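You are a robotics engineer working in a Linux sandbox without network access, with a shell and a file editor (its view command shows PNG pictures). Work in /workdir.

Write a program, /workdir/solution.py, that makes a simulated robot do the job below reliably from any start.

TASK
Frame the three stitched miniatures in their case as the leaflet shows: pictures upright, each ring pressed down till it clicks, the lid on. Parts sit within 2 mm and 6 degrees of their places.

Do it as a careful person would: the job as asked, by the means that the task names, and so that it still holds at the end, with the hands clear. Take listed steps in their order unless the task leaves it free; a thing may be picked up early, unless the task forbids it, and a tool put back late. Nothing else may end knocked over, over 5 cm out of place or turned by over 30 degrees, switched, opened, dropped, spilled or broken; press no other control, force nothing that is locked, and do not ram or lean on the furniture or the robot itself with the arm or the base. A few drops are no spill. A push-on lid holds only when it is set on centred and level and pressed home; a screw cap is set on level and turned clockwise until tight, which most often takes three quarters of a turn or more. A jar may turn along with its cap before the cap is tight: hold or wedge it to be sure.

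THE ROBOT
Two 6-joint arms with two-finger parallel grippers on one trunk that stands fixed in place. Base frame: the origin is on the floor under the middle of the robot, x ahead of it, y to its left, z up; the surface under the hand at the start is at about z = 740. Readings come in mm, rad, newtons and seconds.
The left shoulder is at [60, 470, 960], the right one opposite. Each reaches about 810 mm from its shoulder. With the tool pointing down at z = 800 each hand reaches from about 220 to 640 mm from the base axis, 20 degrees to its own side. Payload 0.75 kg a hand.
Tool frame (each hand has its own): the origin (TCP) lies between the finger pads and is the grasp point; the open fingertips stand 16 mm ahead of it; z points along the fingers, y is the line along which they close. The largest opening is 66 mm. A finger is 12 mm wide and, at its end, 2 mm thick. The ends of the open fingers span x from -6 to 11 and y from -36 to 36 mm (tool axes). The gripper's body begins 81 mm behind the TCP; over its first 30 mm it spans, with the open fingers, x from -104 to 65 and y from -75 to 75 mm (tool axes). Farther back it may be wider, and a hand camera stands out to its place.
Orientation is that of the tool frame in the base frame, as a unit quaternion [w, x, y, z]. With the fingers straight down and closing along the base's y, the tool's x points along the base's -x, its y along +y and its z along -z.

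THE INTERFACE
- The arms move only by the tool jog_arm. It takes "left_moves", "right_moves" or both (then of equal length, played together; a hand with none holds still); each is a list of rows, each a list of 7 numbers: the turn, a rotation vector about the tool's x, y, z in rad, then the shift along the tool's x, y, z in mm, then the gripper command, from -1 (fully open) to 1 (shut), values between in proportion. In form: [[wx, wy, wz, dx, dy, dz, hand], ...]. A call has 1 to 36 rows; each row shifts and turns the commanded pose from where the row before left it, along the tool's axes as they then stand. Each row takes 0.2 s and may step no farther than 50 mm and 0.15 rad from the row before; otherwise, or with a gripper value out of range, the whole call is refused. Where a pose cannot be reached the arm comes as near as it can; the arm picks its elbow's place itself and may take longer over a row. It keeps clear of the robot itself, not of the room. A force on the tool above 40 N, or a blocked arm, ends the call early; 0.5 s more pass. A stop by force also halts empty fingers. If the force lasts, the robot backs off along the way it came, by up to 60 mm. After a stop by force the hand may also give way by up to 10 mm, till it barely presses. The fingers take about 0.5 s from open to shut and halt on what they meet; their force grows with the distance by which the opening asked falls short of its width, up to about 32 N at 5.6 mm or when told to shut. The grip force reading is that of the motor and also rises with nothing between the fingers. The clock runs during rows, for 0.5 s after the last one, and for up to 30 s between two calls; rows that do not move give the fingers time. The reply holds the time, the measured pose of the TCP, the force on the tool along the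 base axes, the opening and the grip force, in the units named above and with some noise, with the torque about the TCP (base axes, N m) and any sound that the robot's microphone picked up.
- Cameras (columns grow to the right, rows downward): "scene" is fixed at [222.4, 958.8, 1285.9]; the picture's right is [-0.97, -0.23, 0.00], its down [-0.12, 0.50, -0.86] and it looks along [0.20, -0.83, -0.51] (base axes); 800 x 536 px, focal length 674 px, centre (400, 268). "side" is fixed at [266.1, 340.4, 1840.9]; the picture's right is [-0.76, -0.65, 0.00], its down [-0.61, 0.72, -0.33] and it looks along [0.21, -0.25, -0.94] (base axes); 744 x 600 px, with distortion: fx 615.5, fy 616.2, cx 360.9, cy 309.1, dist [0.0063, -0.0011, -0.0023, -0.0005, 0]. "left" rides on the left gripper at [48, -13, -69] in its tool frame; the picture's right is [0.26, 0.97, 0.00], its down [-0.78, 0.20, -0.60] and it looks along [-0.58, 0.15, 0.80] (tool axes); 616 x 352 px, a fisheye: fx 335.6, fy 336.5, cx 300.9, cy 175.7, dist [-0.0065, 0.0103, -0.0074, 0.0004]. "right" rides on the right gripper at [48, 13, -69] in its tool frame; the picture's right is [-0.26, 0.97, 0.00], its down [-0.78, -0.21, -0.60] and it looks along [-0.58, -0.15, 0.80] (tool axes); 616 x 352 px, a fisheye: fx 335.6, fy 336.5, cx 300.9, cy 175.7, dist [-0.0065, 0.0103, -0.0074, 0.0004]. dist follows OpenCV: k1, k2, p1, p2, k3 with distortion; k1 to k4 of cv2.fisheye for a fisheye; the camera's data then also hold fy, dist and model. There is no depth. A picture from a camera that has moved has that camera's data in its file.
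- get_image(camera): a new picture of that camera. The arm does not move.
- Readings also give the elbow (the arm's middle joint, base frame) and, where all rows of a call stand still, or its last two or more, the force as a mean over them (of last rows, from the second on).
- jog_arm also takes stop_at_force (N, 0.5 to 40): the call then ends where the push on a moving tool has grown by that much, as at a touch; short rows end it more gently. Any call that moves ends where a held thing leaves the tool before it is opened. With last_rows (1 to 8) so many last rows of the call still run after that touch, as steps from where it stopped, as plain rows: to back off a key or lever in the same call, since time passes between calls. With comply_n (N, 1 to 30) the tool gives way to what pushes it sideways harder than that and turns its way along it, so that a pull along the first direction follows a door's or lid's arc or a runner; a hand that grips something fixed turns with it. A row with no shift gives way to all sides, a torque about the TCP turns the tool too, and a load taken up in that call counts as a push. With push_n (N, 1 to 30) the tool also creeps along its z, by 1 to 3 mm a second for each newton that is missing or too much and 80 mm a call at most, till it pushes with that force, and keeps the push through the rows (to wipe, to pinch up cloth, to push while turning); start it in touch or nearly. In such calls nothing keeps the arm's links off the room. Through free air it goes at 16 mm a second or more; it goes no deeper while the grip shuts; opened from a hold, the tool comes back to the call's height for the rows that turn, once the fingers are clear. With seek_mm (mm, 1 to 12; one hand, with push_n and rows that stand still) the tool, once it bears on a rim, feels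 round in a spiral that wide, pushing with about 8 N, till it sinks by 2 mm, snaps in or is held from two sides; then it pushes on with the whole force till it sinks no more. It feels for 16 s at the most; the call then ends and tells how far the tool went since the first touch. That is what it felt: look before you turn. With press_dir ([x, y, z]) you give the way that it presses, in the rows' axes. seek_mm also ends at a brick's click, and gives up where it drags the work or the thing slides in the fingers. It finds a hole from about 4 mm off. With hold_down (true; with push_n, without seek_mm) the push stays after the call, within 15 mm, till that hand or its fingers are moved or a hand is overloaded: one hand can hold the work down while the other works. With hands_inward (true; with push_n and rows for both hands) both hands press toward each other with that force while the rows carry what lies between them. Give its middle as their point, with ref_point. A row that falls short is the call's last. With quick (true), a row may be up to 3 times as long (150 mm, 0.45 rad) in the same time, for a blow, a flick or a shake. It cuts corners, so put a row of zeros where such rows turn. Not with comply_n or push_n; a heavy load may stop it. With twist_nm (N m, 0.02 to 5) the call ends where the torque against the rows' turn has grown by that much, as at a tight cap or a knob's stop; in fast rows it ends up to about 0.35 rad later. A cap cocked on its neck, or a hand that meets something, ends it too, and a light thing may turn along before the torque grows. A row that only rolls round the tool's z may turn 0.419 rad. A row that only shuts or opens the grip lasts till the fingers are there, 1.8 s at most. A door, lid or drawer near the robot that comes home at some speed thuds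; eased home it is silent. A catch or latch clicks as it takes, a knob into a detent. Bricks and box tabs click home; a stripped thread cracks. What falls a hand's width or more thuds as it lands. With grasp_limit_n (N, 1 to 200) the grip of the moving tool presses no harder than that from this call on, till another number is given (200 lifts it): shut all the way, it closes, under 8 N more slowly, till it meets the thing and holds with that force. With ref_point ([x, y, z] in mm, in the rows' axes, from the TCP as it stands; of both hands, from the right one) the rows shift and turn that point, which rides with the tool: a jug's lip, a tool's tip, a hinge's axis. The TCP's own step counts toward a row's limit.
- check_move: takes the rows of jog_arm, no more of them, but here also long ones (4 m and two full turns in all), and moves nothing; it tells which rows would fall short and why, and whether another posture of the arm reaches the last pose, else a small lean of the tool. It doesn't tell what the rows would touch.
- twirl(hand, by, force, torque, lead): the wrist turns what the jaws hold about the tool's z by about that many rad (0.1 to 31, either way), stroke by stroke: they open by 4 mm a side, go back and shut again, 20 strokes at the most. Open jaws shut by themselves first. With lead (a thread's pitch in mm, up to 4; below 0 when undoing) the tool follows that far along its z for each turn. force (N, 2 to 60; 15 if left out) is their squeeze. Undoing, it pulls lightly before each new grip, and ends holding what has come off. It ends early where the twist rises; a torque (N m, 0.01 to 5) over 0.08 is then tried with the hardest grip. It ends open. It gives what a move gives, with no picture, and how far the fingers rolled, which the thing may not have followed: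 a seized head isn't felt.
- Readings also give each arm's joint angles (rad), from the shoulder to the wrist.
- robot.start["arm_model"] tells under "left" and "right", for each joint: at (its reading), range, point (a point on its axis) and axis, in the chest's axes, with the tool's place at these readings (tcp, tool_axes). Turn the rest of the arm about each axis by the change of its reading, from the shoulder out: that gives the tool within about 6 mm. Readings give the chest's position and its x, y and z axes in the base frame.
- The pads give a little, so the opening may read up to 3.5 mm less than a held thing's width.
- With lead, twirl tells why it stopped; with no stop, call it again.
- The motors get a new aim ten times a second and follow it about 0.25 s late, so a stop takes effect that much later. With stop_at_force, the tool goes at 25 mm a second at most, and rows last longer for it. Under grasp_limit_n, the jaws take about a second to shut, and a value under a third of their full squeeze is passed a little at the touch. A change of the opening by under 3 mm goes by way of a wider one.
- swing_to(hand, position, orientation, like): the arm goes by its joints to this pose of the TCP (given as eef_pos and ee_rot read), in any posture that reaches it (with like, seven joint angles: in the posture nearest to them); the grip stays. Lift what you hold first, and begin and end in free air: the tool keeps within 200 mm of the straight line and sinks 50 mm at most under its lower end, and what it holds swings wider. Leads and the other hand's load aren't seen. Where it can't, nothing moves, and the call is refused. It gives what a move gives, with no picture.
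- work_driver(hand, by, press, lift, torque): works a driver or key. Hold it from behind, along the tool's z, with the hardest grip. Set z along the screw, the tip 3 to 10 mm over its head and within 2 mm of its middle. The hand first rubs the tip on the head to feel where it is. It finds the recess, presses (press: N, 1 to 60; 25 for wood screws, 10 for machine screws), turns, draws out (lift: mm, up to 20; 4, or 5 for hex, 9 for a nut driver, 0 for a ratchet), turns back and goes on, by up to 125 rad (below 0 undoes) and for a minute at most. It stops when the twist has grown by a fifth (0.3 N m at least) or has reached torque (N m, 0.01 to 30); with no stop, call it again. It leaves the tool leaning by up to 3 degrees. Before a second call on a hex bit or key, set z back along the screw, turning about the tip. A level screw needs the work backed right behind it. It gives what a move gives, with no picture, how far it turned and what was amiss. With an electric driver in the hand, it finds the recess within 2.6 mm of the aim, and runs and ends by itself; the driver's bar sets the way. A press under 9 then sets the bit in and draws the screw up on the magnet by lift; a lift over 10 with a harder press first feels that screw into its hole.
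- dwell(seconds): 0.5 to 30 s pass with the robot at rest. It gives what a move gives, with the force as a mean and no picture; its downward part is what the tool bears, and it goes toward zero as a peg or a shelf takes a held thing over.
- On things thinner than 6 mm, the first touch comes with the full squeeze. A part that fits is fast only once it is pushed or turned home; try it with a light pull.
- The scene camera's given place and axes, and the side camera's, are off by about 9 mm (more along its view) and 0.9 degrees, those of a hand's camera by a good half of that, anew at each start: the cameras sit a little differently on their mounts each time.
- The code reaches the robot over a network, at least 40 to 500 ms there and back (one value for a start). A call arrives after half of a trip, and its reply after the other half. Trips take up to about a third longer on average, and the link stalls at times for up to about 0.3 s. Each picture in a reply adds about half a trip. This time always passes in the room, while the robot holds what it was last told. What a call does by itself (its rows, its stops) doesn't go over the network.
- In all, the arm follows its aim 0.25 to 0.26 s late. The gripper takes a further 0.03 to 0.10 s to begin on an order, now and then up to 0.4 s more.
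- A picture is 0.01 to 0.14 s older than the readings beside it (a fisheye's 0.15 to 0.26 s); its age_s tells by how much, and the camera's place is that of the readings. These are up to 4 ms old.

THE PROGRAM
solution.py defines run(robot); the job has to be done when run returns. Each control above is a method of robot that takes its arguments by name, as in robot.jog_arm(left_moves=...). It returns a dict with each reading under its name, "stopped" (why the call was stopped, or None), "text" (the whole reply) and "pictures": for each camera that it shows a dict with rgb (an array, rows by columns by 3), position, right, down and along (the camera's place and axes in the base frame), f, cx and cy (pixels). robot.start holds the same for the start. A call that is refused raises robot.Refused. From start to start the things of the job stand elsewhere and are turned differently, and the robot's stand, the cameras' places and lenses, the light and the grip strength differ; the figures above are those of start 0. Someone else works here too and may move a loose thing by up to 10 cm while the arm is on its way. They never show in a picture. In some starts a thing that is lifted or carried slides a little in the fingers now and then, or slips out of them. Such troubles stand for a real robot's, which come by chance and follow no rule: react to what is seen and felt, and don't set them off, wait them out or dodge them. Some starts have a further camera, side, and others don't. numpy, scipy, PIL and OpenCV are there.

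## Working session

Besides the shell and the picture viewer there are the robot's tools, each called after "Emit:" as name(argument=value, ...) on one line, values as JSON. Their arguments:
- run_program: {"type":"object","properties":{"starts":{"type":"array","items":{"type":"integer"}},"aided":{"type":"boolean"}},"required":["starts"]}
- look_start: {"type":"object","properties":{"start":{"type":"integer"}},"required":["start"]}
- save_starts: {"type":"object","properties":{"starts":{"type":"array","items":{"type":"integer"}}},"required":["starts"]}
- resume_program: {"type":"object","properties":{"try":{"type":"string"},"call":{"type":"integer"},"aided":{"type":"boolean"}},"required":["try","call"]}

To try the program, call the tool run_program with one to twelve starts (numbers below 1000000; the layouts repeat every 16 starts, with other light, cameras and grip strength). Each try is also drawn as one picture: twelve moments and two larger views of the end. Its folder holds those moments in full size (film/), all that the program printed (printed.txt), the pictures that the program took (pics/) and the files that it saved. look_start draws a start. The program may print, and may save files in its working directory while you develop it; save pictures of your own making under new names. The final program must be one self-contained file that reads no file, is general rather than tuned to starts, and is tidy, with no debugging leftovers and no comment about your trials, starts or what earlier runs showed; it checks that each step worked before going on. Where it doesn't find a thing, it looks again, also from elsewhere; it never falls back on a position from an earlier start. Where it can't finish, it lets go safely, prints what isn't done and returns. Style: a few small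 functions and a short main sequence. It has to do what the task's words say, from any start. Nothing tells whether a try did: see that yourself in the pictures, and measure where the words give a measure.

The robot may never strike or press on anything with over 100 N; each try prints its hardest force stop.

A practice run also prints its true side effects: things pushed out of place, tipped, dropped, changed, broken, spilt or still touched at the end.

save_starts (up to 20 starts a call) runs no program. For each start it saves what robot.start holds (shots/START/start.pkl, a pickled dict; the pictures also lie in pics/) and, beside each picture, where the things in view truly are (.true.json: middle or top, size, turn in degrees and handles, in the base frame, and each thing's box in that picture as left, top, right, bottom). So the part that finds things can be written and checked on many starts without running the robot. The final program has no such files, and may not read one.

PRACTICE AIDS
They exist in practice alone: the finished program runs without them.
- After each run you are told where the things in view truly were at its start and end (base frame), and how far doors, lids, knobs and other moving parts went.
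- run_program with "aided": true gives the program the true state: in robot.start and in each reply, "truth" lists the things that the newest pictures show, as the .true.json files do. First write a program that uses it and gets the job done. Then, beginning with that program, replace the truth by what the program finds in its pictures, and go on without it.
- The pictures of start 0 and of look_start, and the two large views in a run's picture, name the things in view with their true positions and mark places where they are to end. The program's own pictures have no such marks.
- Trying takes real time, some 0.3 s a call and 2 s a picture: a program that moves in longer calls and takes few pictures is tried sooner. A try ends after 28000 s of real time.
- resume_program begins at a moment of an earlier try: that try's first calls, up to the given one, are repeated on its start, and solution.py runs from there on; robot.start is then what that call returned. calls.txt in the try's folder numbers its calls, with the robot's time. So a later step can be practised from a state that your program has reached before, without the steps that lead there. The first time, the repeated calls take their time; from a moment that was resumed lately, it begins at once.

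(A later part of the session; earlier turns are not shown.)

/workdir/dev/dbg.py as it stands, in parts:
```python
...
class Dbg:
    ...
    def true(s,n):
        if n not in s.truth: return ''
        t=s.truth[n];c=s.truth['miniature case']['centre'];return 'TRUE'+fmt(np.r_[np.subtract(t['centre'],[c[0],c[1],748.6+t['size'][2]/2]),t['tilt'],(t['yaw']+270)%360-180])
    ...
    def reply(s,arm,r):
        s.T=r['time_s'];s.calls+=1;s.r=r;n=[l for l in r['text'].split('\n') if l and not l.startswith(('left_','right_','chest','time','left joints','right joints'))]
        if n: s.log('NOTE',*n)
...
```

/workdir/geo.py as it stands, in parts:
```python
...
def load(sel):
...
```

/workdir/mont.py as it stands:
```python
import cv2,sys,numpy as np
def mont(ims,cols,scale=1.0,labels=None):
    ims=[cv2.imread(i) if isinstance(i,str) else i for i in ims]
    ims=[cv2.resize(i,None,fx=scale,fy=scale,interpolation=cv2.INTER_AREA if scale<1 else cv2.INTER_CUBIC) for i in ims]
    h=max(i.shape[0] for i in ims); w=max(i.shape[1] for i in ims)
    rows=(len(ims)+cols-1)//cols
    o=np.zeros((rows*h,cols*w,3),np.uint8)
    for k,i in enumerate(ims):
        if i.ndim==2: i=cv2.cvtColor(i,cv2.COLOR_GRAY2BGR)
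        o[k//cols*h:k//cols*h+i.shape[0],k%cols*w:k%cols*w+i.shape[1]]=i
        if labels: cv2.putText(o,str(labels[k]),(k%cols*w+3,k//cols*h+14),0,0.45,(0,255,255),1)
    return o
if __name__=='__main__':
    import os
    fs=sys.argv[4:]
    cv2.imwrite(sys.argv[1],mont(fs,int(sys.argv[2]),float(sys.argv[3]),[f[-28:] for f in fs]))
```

```bash
cd /workdir; wc -l runs/010_start2/log.txt; grep -v 'fingers\|learn' runs/010_start2/log.txt | cut -c11-190 | head -75
```

```text
642 runs/010_start2/log.txt
c56 v17 identify [-32.0 -336.5 44.0]
c56 v17 identify [-17.0 -326.0 6.0] round ring 0.76 oval ring 0.52 moon 0.45 [-23.9 -320.9 -0.1 3.8 -2.3 0.1] TRUE[-25.0 -322.0 0.4 0.0 99.0] [0.8 5.2 8.5 -6.7 4.4 9.7]
c60 v19 identify [-98.0 -405.5 44.0]
c60 v19 identify [-71.0 -402.5 6.0] oval ring 0.82 round ring 0.59 posy 0.54 [-70.7 -401.6 -0.5 13.5 -1.8 38.7] TRUE[-70.0 -403.0 -2.6 14.0 37.0] [1.9 5.2 8.0 -6.1 6.6 12.9]
c62 v20 identify [77.5 -288.5 44.0] lid 0.82 [73.7 -288.5 1.1 0.1 -0.1 177.8] TRUE[74.0 -289.0 -0.1 0.0 178.0] 
c64 v21 identify [85.0 -41.0 6.0] posy 0.79 sampler 0.44 [84.0 -47.0 2.7 2.0 -1.5 106.3] TRUE[84.0 -47.0 -0.1 0.0 106.0] 
c68 v23 identify [-119.0 110.5 6.0] square back 0.77 oval back 0.48 round back 0.48 [-117.7 108.5 1.7 0.4 0.2 87.2] TRUE[-118.0 110.0 0.4 0.0 87.0] [4.8 3.6 1.8 -7.1 5.9 4.8]
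c68 v23 identify [5.5 2.5 6.0]
c68 v23 identify [4.0 -66.5 6.0]
c72 v25 identify [-93.5 -24.5 6.0] sampler 0.75 posy 0.49 [-95.0 -23.9 1.2 2.2 -0.9 19.6] TRUE[-95.0 -24.0 -0.1 0.0 -161.0] 
c72 v25 identify [-131.0 -159.5 6.0] square ring 0.88 oval ring 0.49 sampler 0.48 [-130.6 -158.0 0.5 -0.9 -16.6 20.5] TRUE[-131.0 -158.0 -1.6 16.0 111.0] [-0.4 5.3 8.9 -3.9 5.6 7.7
c72 v25 identify [10.0 -66.5 6.0]
c74 v26 identify [91.0 194.5 6.0] oval back 0.66 round back 0.50 posy 0.45 [89.0 193.5 1.9 1.7 0.1 33.4] TRUE[91.0 195.0 0.4 0.0 -143.0] [3.9 4.6 2.8 -2.7 5.2 4.3]
c74 v26 identify [4.0 -3.5 6.0]
c74 v26 identify [4.0 70.0 6.0]
c74 v26 identify [8.5 -68.0 6.0]
c78 v28 identify [-86.0 272.5 6.0] moon 0.85 posy 0.61 sampler 0.53 [-86.0 272.8 1.1 0.5 -0.9 158.6] TRUE[-85.0 275.0 -0.1 0.0 158.0] 
c78 v28 identify [10.0 -72.5 6.0]
c81 v29 identify [25.0 412.0 6.0] round back 0.71 oval back 0.64 square back 0.50 [25.6 410.4 -0.7 -9.9 -0.5 0.1] TRUE[26.0 413.0 -3.6 11.0 133.0] [6.1 4.2 2.6 -1.9 5.5 4.6]
c83 v30 identify [25.0 412.0 6.0] round back 0.75 oval back 0.47 [26.0 412.5 -0.7 -10.6 -0.1 -0.0] TRUE[26.0 413.0 -3.6 11.0 133.0] [5.3 4.4 3.0 -0.4 5.6 4.3]
c85 v31 identify [89.0 193.3 7.9] oval back 0.79 [90.0 195.5 2.7 -0.4 -0.9 38.6] TRUE[91.0 195.0 0.4 0.0 -143.0] [4.0 4.9 3.4 -0.5 5.2 3.9]
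c85 v31 PLAN oval back left 2.60 lean 25.00 [-185.0 120.0 -8.6 -0.0 0.0 0.0]
c87 v32 pre 0.79 [90.2 196.3 1.9 -0.3 -0.4 37.5] TRUE[91.0 195.0 0.4 0.0 -143.0]
c88 v32   settle 1 [0.4 -0.5 -0.5] [-0.7 -0.9 -0.0 4.1 2.6 -0.3]
c89 v33 at 0.77 [90.5 196.0 1.5 -0.4 -0.1 36.3] [0.4 -0.3 0.0]
c90 v33 width 56.20 57.00 32.80
c92 v34 held 0.72 [-0.2 0.3 0.8 -0.3 0.0 -2.0] 56.20
c99 v36 identify [-185.0 120.0 -2.6] oval back 0.74 [-184.9 117.1 -7.4 -0.9 -0.4 1.7] TRUE[-184.0 116.0 -8.6 0.0 -180.0] [3.6 4.9 3.4 0.6 5.2 4.1]
c99 v36 PLAN oval back right 0.50 lean 10.00 [0.0 68.0 14.3 -0.0 0.0 180.0]
c103 v37 pre 0.85 [-182.6 114.4 -8.3 -0.7 -0.4 -0.5] TRUE[-184.0 116.0 -8.6 0.0 -180.0]
c108 v37   settle 5 [0.1 -0.7 0.4] [-2.2 -5.0 9.8 4.1 -4.7 -3.6]
c109 v38 at 0.80 [-182.6 114.3 -8.9 -0.3 -0.4 -0.1] [-0.5 -0.5 1.0]
c110 v38   settle 1 [-0.4 -0.1 -0.6] [-1.9 -4.6 7.6 2.2 -2.6 -3.8]
c111 v39 at 0.80 [-182.5 114.4 -8.8 -0.2 -0.4 -0.1] [-1.0 0.3 -0.4]
c112 v39 width 46.30 47.00 33.00
c114 v40 held 0.77 [1.1 -0.2 0.6 -0.0 -0.3 0.2] 46.30
c116 v41   measure 0.77 [1.1 68.8 32.3 -0.0 -0.2 -179.5] case 0.79 [0.0 -0.1 -0.9 -0.2 -0.0 -0.0] TRUE[2.0 69.0 30.4 0.0 0.0]
c116 v41 hover [-1.9 -2.2 0.0] 13.87
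c120 v41   settle 4 [-0.3 -0.4 -1.5] [-2.6 -10.1 13.0 -2.8 -7.2 -1.2]
c121 v42   measure 0.82 [0.7 68.8 20.4 -0.1 -1.0 -179.9] case 0.77 [-0.0 0.0 -0.3 -0.2 -0.0 0.0] TRUE[2.0 69.0 19.4 1.0 0.0]
c121 v42 hover [0.2 0.4 0.0] 2.00
c122 v42 down [0.7 68.4 18.6 -0.2 -1.0 -179.8] [-1.2 -1.0 11.4]
c123 v43   measure 0.83 [1.1 68.9 20.0 0.4 -3.2 -180.0] case 0.77 [0.2 -0.1 -0.2 -0.2 0.0 -0.0] TRUE[3.0 69.0 18.4 4.0 0.0]
c124 v43 wiggled [1.5 68.2 16.0 -0.3 -1.1 -179.6] [3.4 4.1 12.2]
c125 v44   measure 0.83 [0.8 68.2 19.1 -0.7 -5.3 -179.9] case 0.77 [0.3 0.4 -0.2 -0.2 -0.0 -0.2] TRUE[2.0 68.0 18.4 5.0 -1.0]
c128 v44 released
c129 v45   measure 0.88 [0.3 68.2 19.7 -0.3 -5.1 -179.9] case 0.78 [0.6 0.3 -0.7 -0.2 -0.0 -0.2] TRUE[1.0 68.0 18.4 5.0 0.0]
c132 v46 identify [25.9 413.6 5.2] round back 0.77 [25.9 412.6 -1.1 -10.6 -0.1 -0.0] TRUE[25.0 412.0 -3.6 11.0 133.0] [6.1 4.5 3.0 -0.3 5.7 4.4]
c132 v46 PLAN round back left 1.62 lean 0.00 [-185.0 120.0 -8.6 -0.0 0.0 0.0]
c134 v47 pre 0.85 [27.5 411.9 -1.8 -10.6 -0.3 -0.0] TRUE[25.0 412.0 -3.6 11.0 133.0]
c138 v47   settle 4 [0.1 0.3 -0.3] [-1.0 3.8 -5.8 12.2 3.2 -5.6]
c139 v48 at 0.76 [27.3 412.0 -2.2 -10.5 -0.3 -0.1] [0.8 1.0 -0.0]
c140 v48 width 52.30 53.00 32.50
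c142 v49 held 0.67 [-1.4 -1.6 1.6 -0.7 2.5 0.0] 52.30
c149 v51 identify [-185.0 120.0 -2.6] round back 0.74 [-184.9 120.9 -7.2 -0.0 0.1 0.2] TRUE[-185.0 118.0 -8.6 0.0 134.0] [3.8 4.9 3.3 0.1 5.4 4.1]
c149 v51 PLAN round back right 0.21 lean 0.00 [0.0 0.0 14.3 -0.0 0.0 -30.0]
c152 v52 pre 0.82 [-184.5 119.0 -8.3 -0.5 -0.3 0.3] TRUE[-185.0 118.0 -8.6 0.0 134.0]
c154 v52   settle 2 [0.7 -0.2 -0.0] [0.0 -1.4 4.5 0.5 -0.2 -1.7]
c155 v53 at 0.81 [-184.4 119.0 -9.0 -0.4 -0.3 0.3] [0.4 0.2 0.6]
c156 v53 width 52.50 53.00 33.00
c158 v54 held 0.76 [-0.2 0.4 0.0 0.1 -0.2 0.1] 52.50
c160 v55   measure 0.77 [-1.7 -0.3 29.1 0.6 0.5 -30.0] case 0.83 [1.0 0.3 -0.3 -0.2 -0.1 -0.3] TRUE[-2.0 -2.0 27.4 1.0 104.0]
c160 v55 hover [-4.5 -2.4 0.0] 10.69
c167 v55   settle 7 [-0.1 0.0 0.7] [-3.5 -2.6 -0.0 -3.5 2.6 -4.0]
c168 v56   measure 0.81 [0.9 0.6 23.1 0.3 -0.1 -30.0] case 0.80 [0.6 0.4 -0.4 -0.3 -0.1 -0.3] TRUE[1.0 -1.0 21.4 0.0 104.0]
c168 v56 hover [-0.3 -0.3 0.0] 4.72
c169 v56   settle 1 [0.1 -0.1 0.7] [-3.0 -1.1 -1.5 -4.7 3.4 -3.9]
c170 v57   measure 0.81 [0.7 0.7 23.0 0.3 -0.2 -30.1] case 0.81 [0.6 0.4 -0.5 -0.3 -0.1 -0.3] TRUE[1.0 -1.0 21.4 0.0 103.0]
c170 v57 hover [-0.6 -0.2 0.0] 4.63
c176 v57   settle 6 [0.2 -0.1 1.1] [-2.2 1.8 -6.4 -1.6 5.6 -2.0]
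c177 v58   measure 0.82 [0.8 0.7 23.1 0.2 -0.5 -29.9] case 0.81 [0.7 0.3 -0.3 -0.3 -0.1 -0.3] TRUE[1.0 -1.0 21.4 1.0 103.0]
c177 v58 hover [-0.5 -0.2 0.0] 4.73
c179 v58   settle 2 [-0.3 0.1 0.3] [-2.8 -1.3 1.0 -3.8 1.6 -4.0]
c180 v59   measure 0.84 [0.6 0.8 22.5 0.1 -0.0 -30.3] case 0.81 [0.7 0.3 -0.6 -0.3 -0.1 -0.3] TRUE[1.0 -1.0 21.4 0.0 103.0]
c180 v59 hover [-0.5 -0.1 0.0] 4.14
```

```bash
cd /workdir && grep -A1 'down\|wiggled\|released\|pressed\|NOTE\|SETBACK\|PLAN' runs/010_start2/log.txt | grep -v '^--\|settle\| pre \|released\|identify' | sed 's/case 0.*\] TRUE/TRUE/' | cut -c11-230 | sed -n '8,125p'
```

```text
c132 v46 PLAN round back left 1.62 lean 0.00 [-185.0 120.0 -8.6 -0.0 0.0 0.0]
c149 v51 PLAN round back right 0.21 lean 0.00 [0.0 0.0 14.3 -0.0 0.0 -30.0]
c185 v60 down [1.6 1.5 19.9 0.2 -0.1 -30.0] [-7.2 -4.9 14.0]
c186 v61   measure 0.80 [0.6 1.0 20.8 0.2 -0.2 -29.8] TRUE[1.0 0.0 19.4 0.0 103.0]
c187 v61 wiggled [3.8 1.5 19.7 0.4 -0.8 -29.7] [-1.5 -1.6 15.1]
c188 v62   measure 0.81 [2.7 1.3 20.7 0.2 -0.8 -29.5] TRUE[3.0 0.0 19.4 1.0 104.0]
c192 v63   measure 0.84 [2.7 1.2 20.5 0.1 -6.8 -29.6] TRUE[2.0 0.0 18.4 7.0 104.0]
c194 v64 PLAN square back right 0.12 lean 0.00 [0.0 -68.0 14.3 -0.0 0.0 0.0]
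c219 v71 down [1.8 -66.9 16.0 0.3 -0.2 -0.1] [-8.8 -6.0 10.7]
c220 v72   measure 0.83 [0.4 -67.3 16.4 0.2 -0.1 0.0] TRUE[0.0 -68.0 15.4 0.0 0.0]
c221 v72 wiggled [2.0 -66.9 16.0 0.1 -0.2 0.2] [-3.7 -1.8 12.6]
c222 v73   measure 0.85 [0.4 -67.2 16.5 -0.0 -0.1 0.4] TRUE[0.0 -68.0 15.4 0.0 0.0]
c226 v74   measure 0.87 [0.1 -67.1 16.7 0.0 -0.2 0.4] TRUE[0.0 -68.0 15.4 0.0 0.0]
c228 v75 PLAN posy right 3.54 lean 10.00 [-87.0 40.0 0.0 -0.0 0.0 180.0]
c244 v80 PLAN posy right 2.15 lean 10.00 [0.0 68.0 18.9 -0.0 0.0 0.0]
c283 v90 down [1.7 69.3 23.9 0.1 -0.2 -0.2] [-5.1 -4.1 12.4]
c284 v91   measure 0.85 [0.6 68.8 24.8 -0.0 -1.2 -0.5] TRUE[2.0 69.0 22.9 2.0 0.0]
c285 v91 wiggled [1.8 69.4 22.8 0.2 -0.1 0.0] [2.9 3.4 14.6]
c286 v92   measure 0.82 [1.0 68.9 24.1 0.1 -3.9 0.2] TRUE[2.0 69.0 21.9 4.0 0.0]
c290 v93   measure 0.85 [-1.7 67.2 22.9 -0.4 0.7 1.8] TRUE[0.0 67.0 19.9 0.0 1.0]
c293 v94 PLAN moon left 3.87 lean 0.00 [-165.0 120.0 -8.6 -0.0 0.0 135.0]
c313 v100 PLAN moon right 2.45 lean 10.00 [0.0 0.0 18.9 -0.0 0.0 0.0]
c335 v106 down [1.6 0.9 23.2 0.3 -2.0 -0.3] [-13.0 -9.7 17.7]
c336 v107   measure 0.84 [1.3 0.9 23.3 0.9 -5.6 -0.4] TRUE[2.0 1.0 21.9 5.0 0.0]
c337 v107 wiggled [2.9 1.5 23.0 0.5 -2.2 -0.3] [-4.8 -3.8 19.5]
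c338 v108   measure 0.82 [2.5 1.6 23.6 1.7 -6.3 -0.4] TRUE[3.0 1.0 21.9 6.0 0.0]
c342 v109   measure 0.84 [1.1 0.7 24.2 1.8 -5.8 3.0] TRUE[2.0 1.0 22.9 6.0 3.0]
c344 v110 PLAN sampler right 0.02 lean 0.00 [0.0 -68.0 18.9 -0.0 0.0 0.0]
c374 v119 down [3.4 -66.5 24.2 0.7 -0.3 -0.3] [-7.5 -4.3 15.9]
c375 v120   measure 0.77 [1.1 -67.8 24.1 0.5 -0.4 0.3] TRUE[2.0 -68.0 23.9 1.0 -180.0]
c376 v120 wiggled [4.2 -65.6 23.7 0.7 -0.3 -0.1] [-0.5 0.7 15.4]
c377 v121   measure 0.75 [2.3 -66.9 24.0 0.0 -1.6 0.0] TRUE[3.0 -67.0 23.9 1.0 -180.0]
c381 v122   measure 0.81 [-1.1 -67.1 21.5 0.1 0.1 0.4] TRUE[-1.0 -67.0 19.9 0.0 -180.0]
c383 v123 PLAN oval ring right 0.29 lean 10.00 [0.0 68.0 21.8 -0.0 0.0 0.0]
c407 v127 NOTE stopped in row 16 (right hand): the held thing left the tool; the commanded pose is now the measured one
c407 v127 SETBACK stopped in row 16 (right hand): the held thing left the tool; the commanded pose is now the measured one
c415 v130 PLAN oval ring right 0.29 lean 10.00 [0.0 68.0 21.8 -0.0 0.0 0.0]
c445 v137 down [3.4 70.4 29.9 0.2 -0.4 0.3] [-3.0 -2.2 14.4]
c446 v138   measure 0.85 [1.3 69.4 32.3 -2.8 3.2 0.5] TRUE[4.0 70.0 30.4 4.0 -1.0]
c447 v138 NOTE heard: snap
c447 v138 wiggled [1.2 69.8 20.9 -0.3 -0.0 0.2] [0.5 0.3 8.7]
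c448 v139   measure 0.79 [-0.9 68.7 25.3 -1.8 0.9 -0.1] TRUE[1.0 69.0 24.4 1.0 -1.0]
c449 v139 pressed 5 [1.1 69.7 20.5 -0.3 0.1 0.1] [3.5 3.2 8.2]
c450 v139 pressed 12 [1.3 69.5 19.7 -0.3 -0.0 0.0] [-1.8 -1.2 13.3]
c451 v139 pressed 20 [1.6 69.6 19.2 -0.0 -0.1 -0.1] [-5.7 -4.5 20.1]
c452 v139 pressed 28 [1.9 69.9 18.9 0.1 -0.4 -0.2] [-10.0 -8.5 31.3]
c453 v139 NOTE stops so far: 1, the hardest at 40 N stopped in row 1 (right hand): the force on the tool passed its limit at 40 N (the readings are from after the stop); the commanded pose is now the measured one
c453 v139 SETBACK stopped in row 1 (right hand): the force on the tool passed its limit at 40 N (the readings are from after the stop); the commanded pose is now the measured one
c454 v139 NOTE stops so far: 1, the hardest at 40 N
c455 v139 NOTE stops so far: 1, the hardest at 40 N
c456 v139 NOTE stops so far: 1, the hardest at 40 N
c457 v140 PLAN oval ring right 0.75 lean 15.00 [0.0 68.0 21.8 -0.0 0.0 0.0]
c458 v140 NOTE stops so far: 1, the hardest at 40 N
c460 v141 NOTE stops so far: 1, the hardest at 40 N
c461 v141 NOTE stops so far: 1, the hardest at 40 N
c462 v141 NOTE stops so far: 1, the hardest at 40 N
c463 v141 NOTE stops so far: 1, the hardest at 40 N
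c464 v141 NOTE stops so far: 1, the hardest at 40 N
c465 v141 NOTE stops so far: 1, the hardest at 40 N
c467 v142 NOTE stops so far: 1, the hardest at 40 N
c468 v142 NOTE stops so far: 1, the hardest at 40 N
c469 v142 NOTE stops so far: 1, the hardest at 40 N
c471 v143 NOTE stops so far: 1, the hardest at 40 N
c471 v143 width 46.00 47.00 32.90
c472 v143 NOTE stops so far: 1, the hardest at 40 N
c473 v144 held 0.70 [0.1 0.2 0.3 -0.4 -0.2 0.7] 46.00
c474 v144 NOTE stops so far: 1, the hardest at 40 N
c475 v145   measure 0.69 [-3.2 66.7 42.0 0.2 0.7 -0.1] TRUE[-2.0 67.0 40.4 1.0 0.0]
c476 v145 NOTE stops so far: 1, the hardest at 40 N
c477 v145 NOTE stops so far: 1, the hardest at 40 N
c478 v145 NOTE stops so far: 1, the hardest at 40 N
c479 v145 NOTE stops so far: 1, the hardest at 40 N
c480 v145 NOTE stops so far: 1, the hardest at 40 N
c482 v146 NOTE stops so far: 1, the hardest at 40 N
c483 v146 NOTE stops so far: 1, the hardest at 40 N
c485 v147 NOTE stops so far: 1, the hardest at 40 N
c487 v148 NOTE stops so far: 1, the hardest at 40 N
c488 v148 NOTE stops so far: 1, the hardest at 40 N
c490 v149 NOTE stops so far: 1, the hardest at 40 N
c490 v149 down [-0.0 69.0 24.7 -0.4 0.0 0.3] [-6.8 -5.2 13.5]
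c491 v150   measure 0.78 [-1.6 68.3 25.5 1.7 -0.9 -3.8] TRUE[0.0 69.0 23.4 0.0 0.0]
c492 v150 NOTE stops so far: 1, the hardest at 40 N
c492 v150 wiggled [1.9 69.1 21.3 -0.2 -0.2 0.7] [-4.0 -4.1 9.5]
c493 v151   measure 0.76 [-1.4 68.3 24.8 0.8 0.3 -3.5] TRUE[0.0 69.0 23.4 0.0 -1.0]
c494 v151 NOTE stops so far: 1, the hardest at 40 N
c494 v151 pressed 5 [2.0 69.2 21.3 -0.2 -0.2 0.7] [-5.3 -5.2 6.6]
c495 v151 NOTE stops so far: 1, the hardest at 40 N
c495 v151 pressed 12 [2.3 69.4 21.1 -0.2 -0.3 0.5] [-8.7 -7.3 14.2]
c496 v151 NOTE stops so far: 1, the hardest at 40 N
c496 v151 pressed 20 [2.7 69.6 20.2 -0.3 -0.5 0.4] [-6.2 -4.6 22.1]
c497 v151 NOTE stops so far: 1, the hardest at 40 N
c497 v151 pressed 28 [3.4 69.8 18.8 -0.2 -0.9 0.5] [-11.3 -9.1 30.2]
c498 v151 NOTE stops so far: 2, the hardest at 40 N stopped in row 1 (right hand): the force on the tool passed its limit at 40 N (the readings are from after the stop); the commanded pose is now the measured one
c498 v151 SETBACK stopped in row 1 (right hand): the force on the tool passed its limit at 40 N (the readings are from after the stop); the commanded pose is now the measured one
c499 v151 NOTE stops so far: 2, the hardest at 40 N
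c500 v151 NOTE stops so far: 2, the hardest at 40 N
c501 v151 NOTE stops so far: 2, the hardest at 40 N
c502 v152 PLAN round ring right 0.00 lean 0.00 [0.0 0.0 21.8 -0.0 0.0 0.0]
c503 v152 NOTE stops so far: 2, the hardest at 40 N
c505 v153 NOTE stops so far: 2, the hardest at 40 N
c506 v153 NOTE stops so far: 2, the hardest at 40 N
c507 v153 NOTE stops so far: 2, the hardest at 40 N
c509 v154 NOTE stops so far: 2, the hardest at 40 N
c509 v154 width 52.50 53.00 33.00
c510 v154 NOTE stops so far: 2, the hardest at 40 N
c511 v155 held 0.87 [1.4 -1.0 -0.4 -0.1 -0.1 0.1] 52.50
c512 v155 NOTE stops so far: 2, the hardest at 40 N
c513 v156   measure 0.83 [-5.0 -1.5 44.0 -0.1 0.2 -0.1] TRUE[-4.0 -3.0 42.4 0.0 98.0]
c514 v156 NOTE stops so far: 2, the hardest at 40 N
c515 v156 NOTE stops so far: 2, the hardest at 40 N
c516 v156 NOTE stops so far: 2, the hardest at 40 N
c518 v157 NOTE stops so far: 2, the hardest at 40 N
c518 v157 down [3.6 2.2 29.9 0.4 0.1 -0.0] [-1.0 -1.1 14.2]
c519 v158   measure 0.91 [0.7 1.0 31.4 2.5 5.5 0.1] TRUE[1.0 0.0 29.4 6.0 98.0]
c520 v158 NOTE stops so far: 2, the hardest at 40 N
c520 v158 wiggled [2.6 2.3 22.7 -0.1 0.3 0.1] [1.9 1.1 9.2]
c521 v159   measure 0.88 [-0.1 0.8 24.9 -2.5 3.0 0.3] TRUE[1.0 0.0 24.4 4.0 96.0]
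c522 v159 NOTE stops so far: 2, the hardest at 40 N
```

```bash
cd /workdir && sed -i "s/('left_','right_','chest'/('stops so far','left_','right_','chest'/" dev/dbg.py; grep -v 'N$' runs/010_start2/log.txt | grep 'snap\|heard' | cut -c11-100;  grep -v 'N$' runs/010_start2/log.txt | tail -32 | cut -c11-150 | head -16; sed -n '226,228p;380,382p' runs/010_start2/calls.txt | cut -c1-150; python3 -c "
import json
for t in json.load(open('shots/0/pics/000_side.true.json'))['things'][-3:]: print(t)"; python3 mont.py v/a.jpg 2 0.9 runs/010_start2/o/{057,119,139,158}.jpg
```

```text
c447 v138 NOTE heard: snap
c632 v188   settle 8 [1.6 0.5 -8.3] [1.7 -20.0 -18.9 -3.4 20.0 -0.7]
c633 v189 at 0.71 [75.1 -289.4 0.3 0.2 0.1 177.8] [-1.0 -1.2 -7.6]
c641 v189   settle 8 [2.2 0.3 -7.9] [0.7 -20.0 -17.2 0.2 20.0 -4.9]
c642 v190 at 0.70 [75.0 -289.2 0.2 0.2 0.2 177.8] [-1.6 -0.7 -7.6]
c650 v190   settle 8 [0.9 1.0 -8.1] [1.9 -20.0 -11.7 -3.9 20.0 0.7]
c651 v191 at 0.70 [75.1 -289.4 0.2 0.2 0.2 177.8] [0.0 -1.6 -7.7]
c651 v191 SETBACK the fingers do not get round it
c655 v192 identify [75.1 -289.4 6.2] lid 0.81 [74.1 -288.7 0.7 0.1 -0.0 177.9] TRUE[72.0 -291.0 -0.1 0.0 178.0] 
c655 v192 PLAN lid right 0.00 lean 0.00 [0.0 0.0 10.5 -0.0 0.0 0.0]
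c657 v193 pre 0.75 [74.5 -289.8 0.7 0.2 0.1 177.8] TRUE[72.0 -291.0 -0.1 0.0 178.0]
c665 v193   settle 8 [0.0 0.5 -8.1] [2.6 -20.0 -9.7 -2.4 20.0 -2.8]
c666 v194 at 0.71 [74.7 -290.0 0.4 0.2 0.1 177.8] [0.8 -1.0 -7.6]
c674 v194   settle 8 [-0.5 -0.7 -8.1] [2.0 -20.0 -7.7 -1.1 20.0 -4.3]
c675 v195 at 0.71 [75.0 -289.9 0.2 0.2 0.2 177.9] [1.3 0.5 -7.6]
c683 v195   settle 8 [0.0 -0.7 -7.7] [3.0 -20.0 -11.8 -1.5 20.0 -1.0]
c684 v196 at 0.71 [75.0 -289.9 0.3 0.2 0.1 177.9] [0.6 0.2 -7.6]
226 478.6 s get_image
227 483.9 s jog_arm
228 484.1 s get_image
380 778.9 s jog_arm
381 779.2 s get_image
382 784.3 s jog_arm
{'name': 'round frame ring', 'centre': [666.0, -182.0, 753.0], 'size': [53.0, 53.0, 8.0], 'yaw': -4.0, 'tilt': 0, 'foot_top_z': [749.0, 757.0], 'box': [363, 164, 390, 190]}
{'name': 'miniature case', 'centre': [500.0, 80.0, 758.0], 'size': [221.0, 89.0, 19.0], 'yaw': -90.0, 'tilt': 0, 'foot_top_z': [749.0, 768.0], 'box': [296, 264, 411, 379]}
{'name': 'teal project board', 'centre': [540.0, 80.0, 747.0], 'size': [780.0, 330.0, 14.0], 'yaw': -90.0, 'tilt': 0, 'foot_top_z': [740.0, 754.0], 'box': [124, 127, 513, 538]}
```

View /workdir/v/a.jpg

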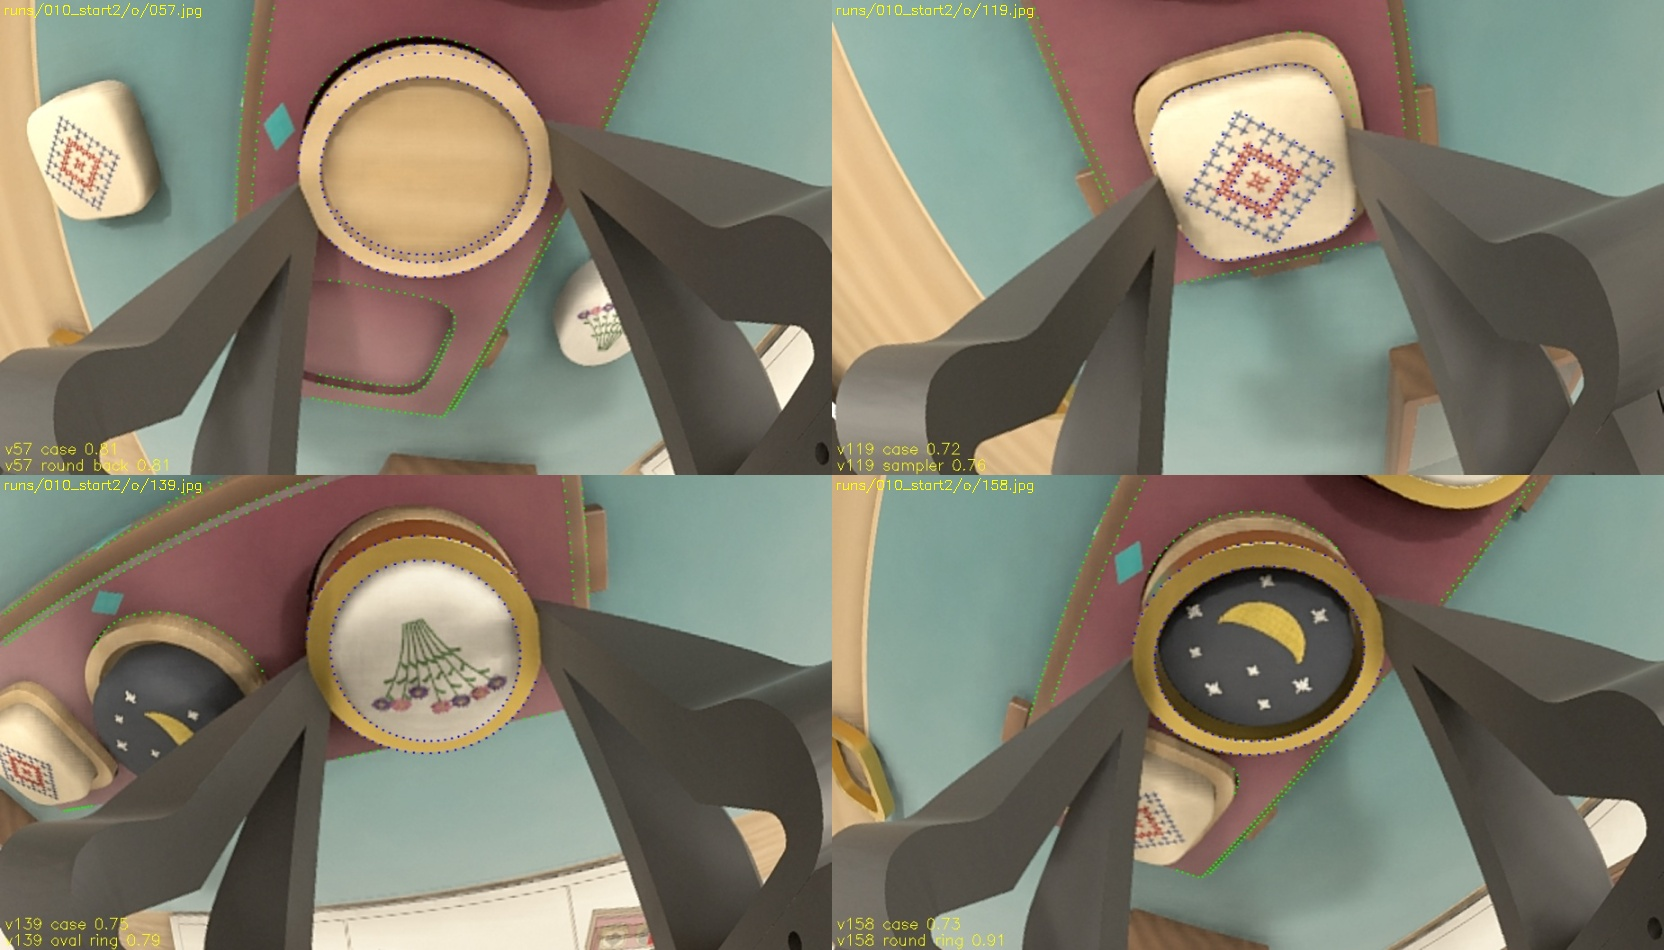

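```bash
cd /workdir; ls; wc -l src/*.py; cat build.py; cat ed.py; cat hdr.py
```

```text
__pycache__
ba.py
build.py
dev
ed.py
exp6.py
fing.py
geo.py
geo2.py
hdr.py
lint.py
mont.py
pics
runs
shots
solution.py
src
start0
t.py
tplan.py
v
  266 src/a_base.py
  166 src/b_things.py
  211 src/c_arm.py
  173 src/d_find.py
   84 src/e_plan.py
  148 src/f_work.py
   13 src/z_main.py
 1061 total
import sys,glob
src=''.join(open(f).read() for f in sorted(glob.glob('/workdir/src/*.py')))
dev=src.replace('\nDEG =','\nimport sys; sys.path.insert(0,"/workdir/dev")\nfrom dbg import dbg\nDEG =',1)
open('/workdir/dev/sol.py','w').write(dev)
if sys.argv[1:]==['final']: open('/workdir/solution.py','w').write(''.join(l for l in src.splitlines(True) if '#DBG' not in l))
elif sys.argv[1:]!=['lib']: open('/workdir/solution.py','w').write(dev)
compile(dev,'s','exec')
def sub(f,*pairs):
    f='/workdir/src/'+f;s=open(f).read()
    for a,b in zip(pairs[::2],pairs[1::2]):
        if '…' in a:
            x,y=a.split('…');i=s.index(x);j=s.index(y,i+len(x))+len(y);s=s[:i]+b+s[j:]
        else:
            assert s.count(a)==1,(s.count(a),a);s=s.replace(a,b)
    open(f,'w').write(s)
import sys; sys.path[:0]=['dev']
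import sol as S
from sol import *
from dbg import *
```

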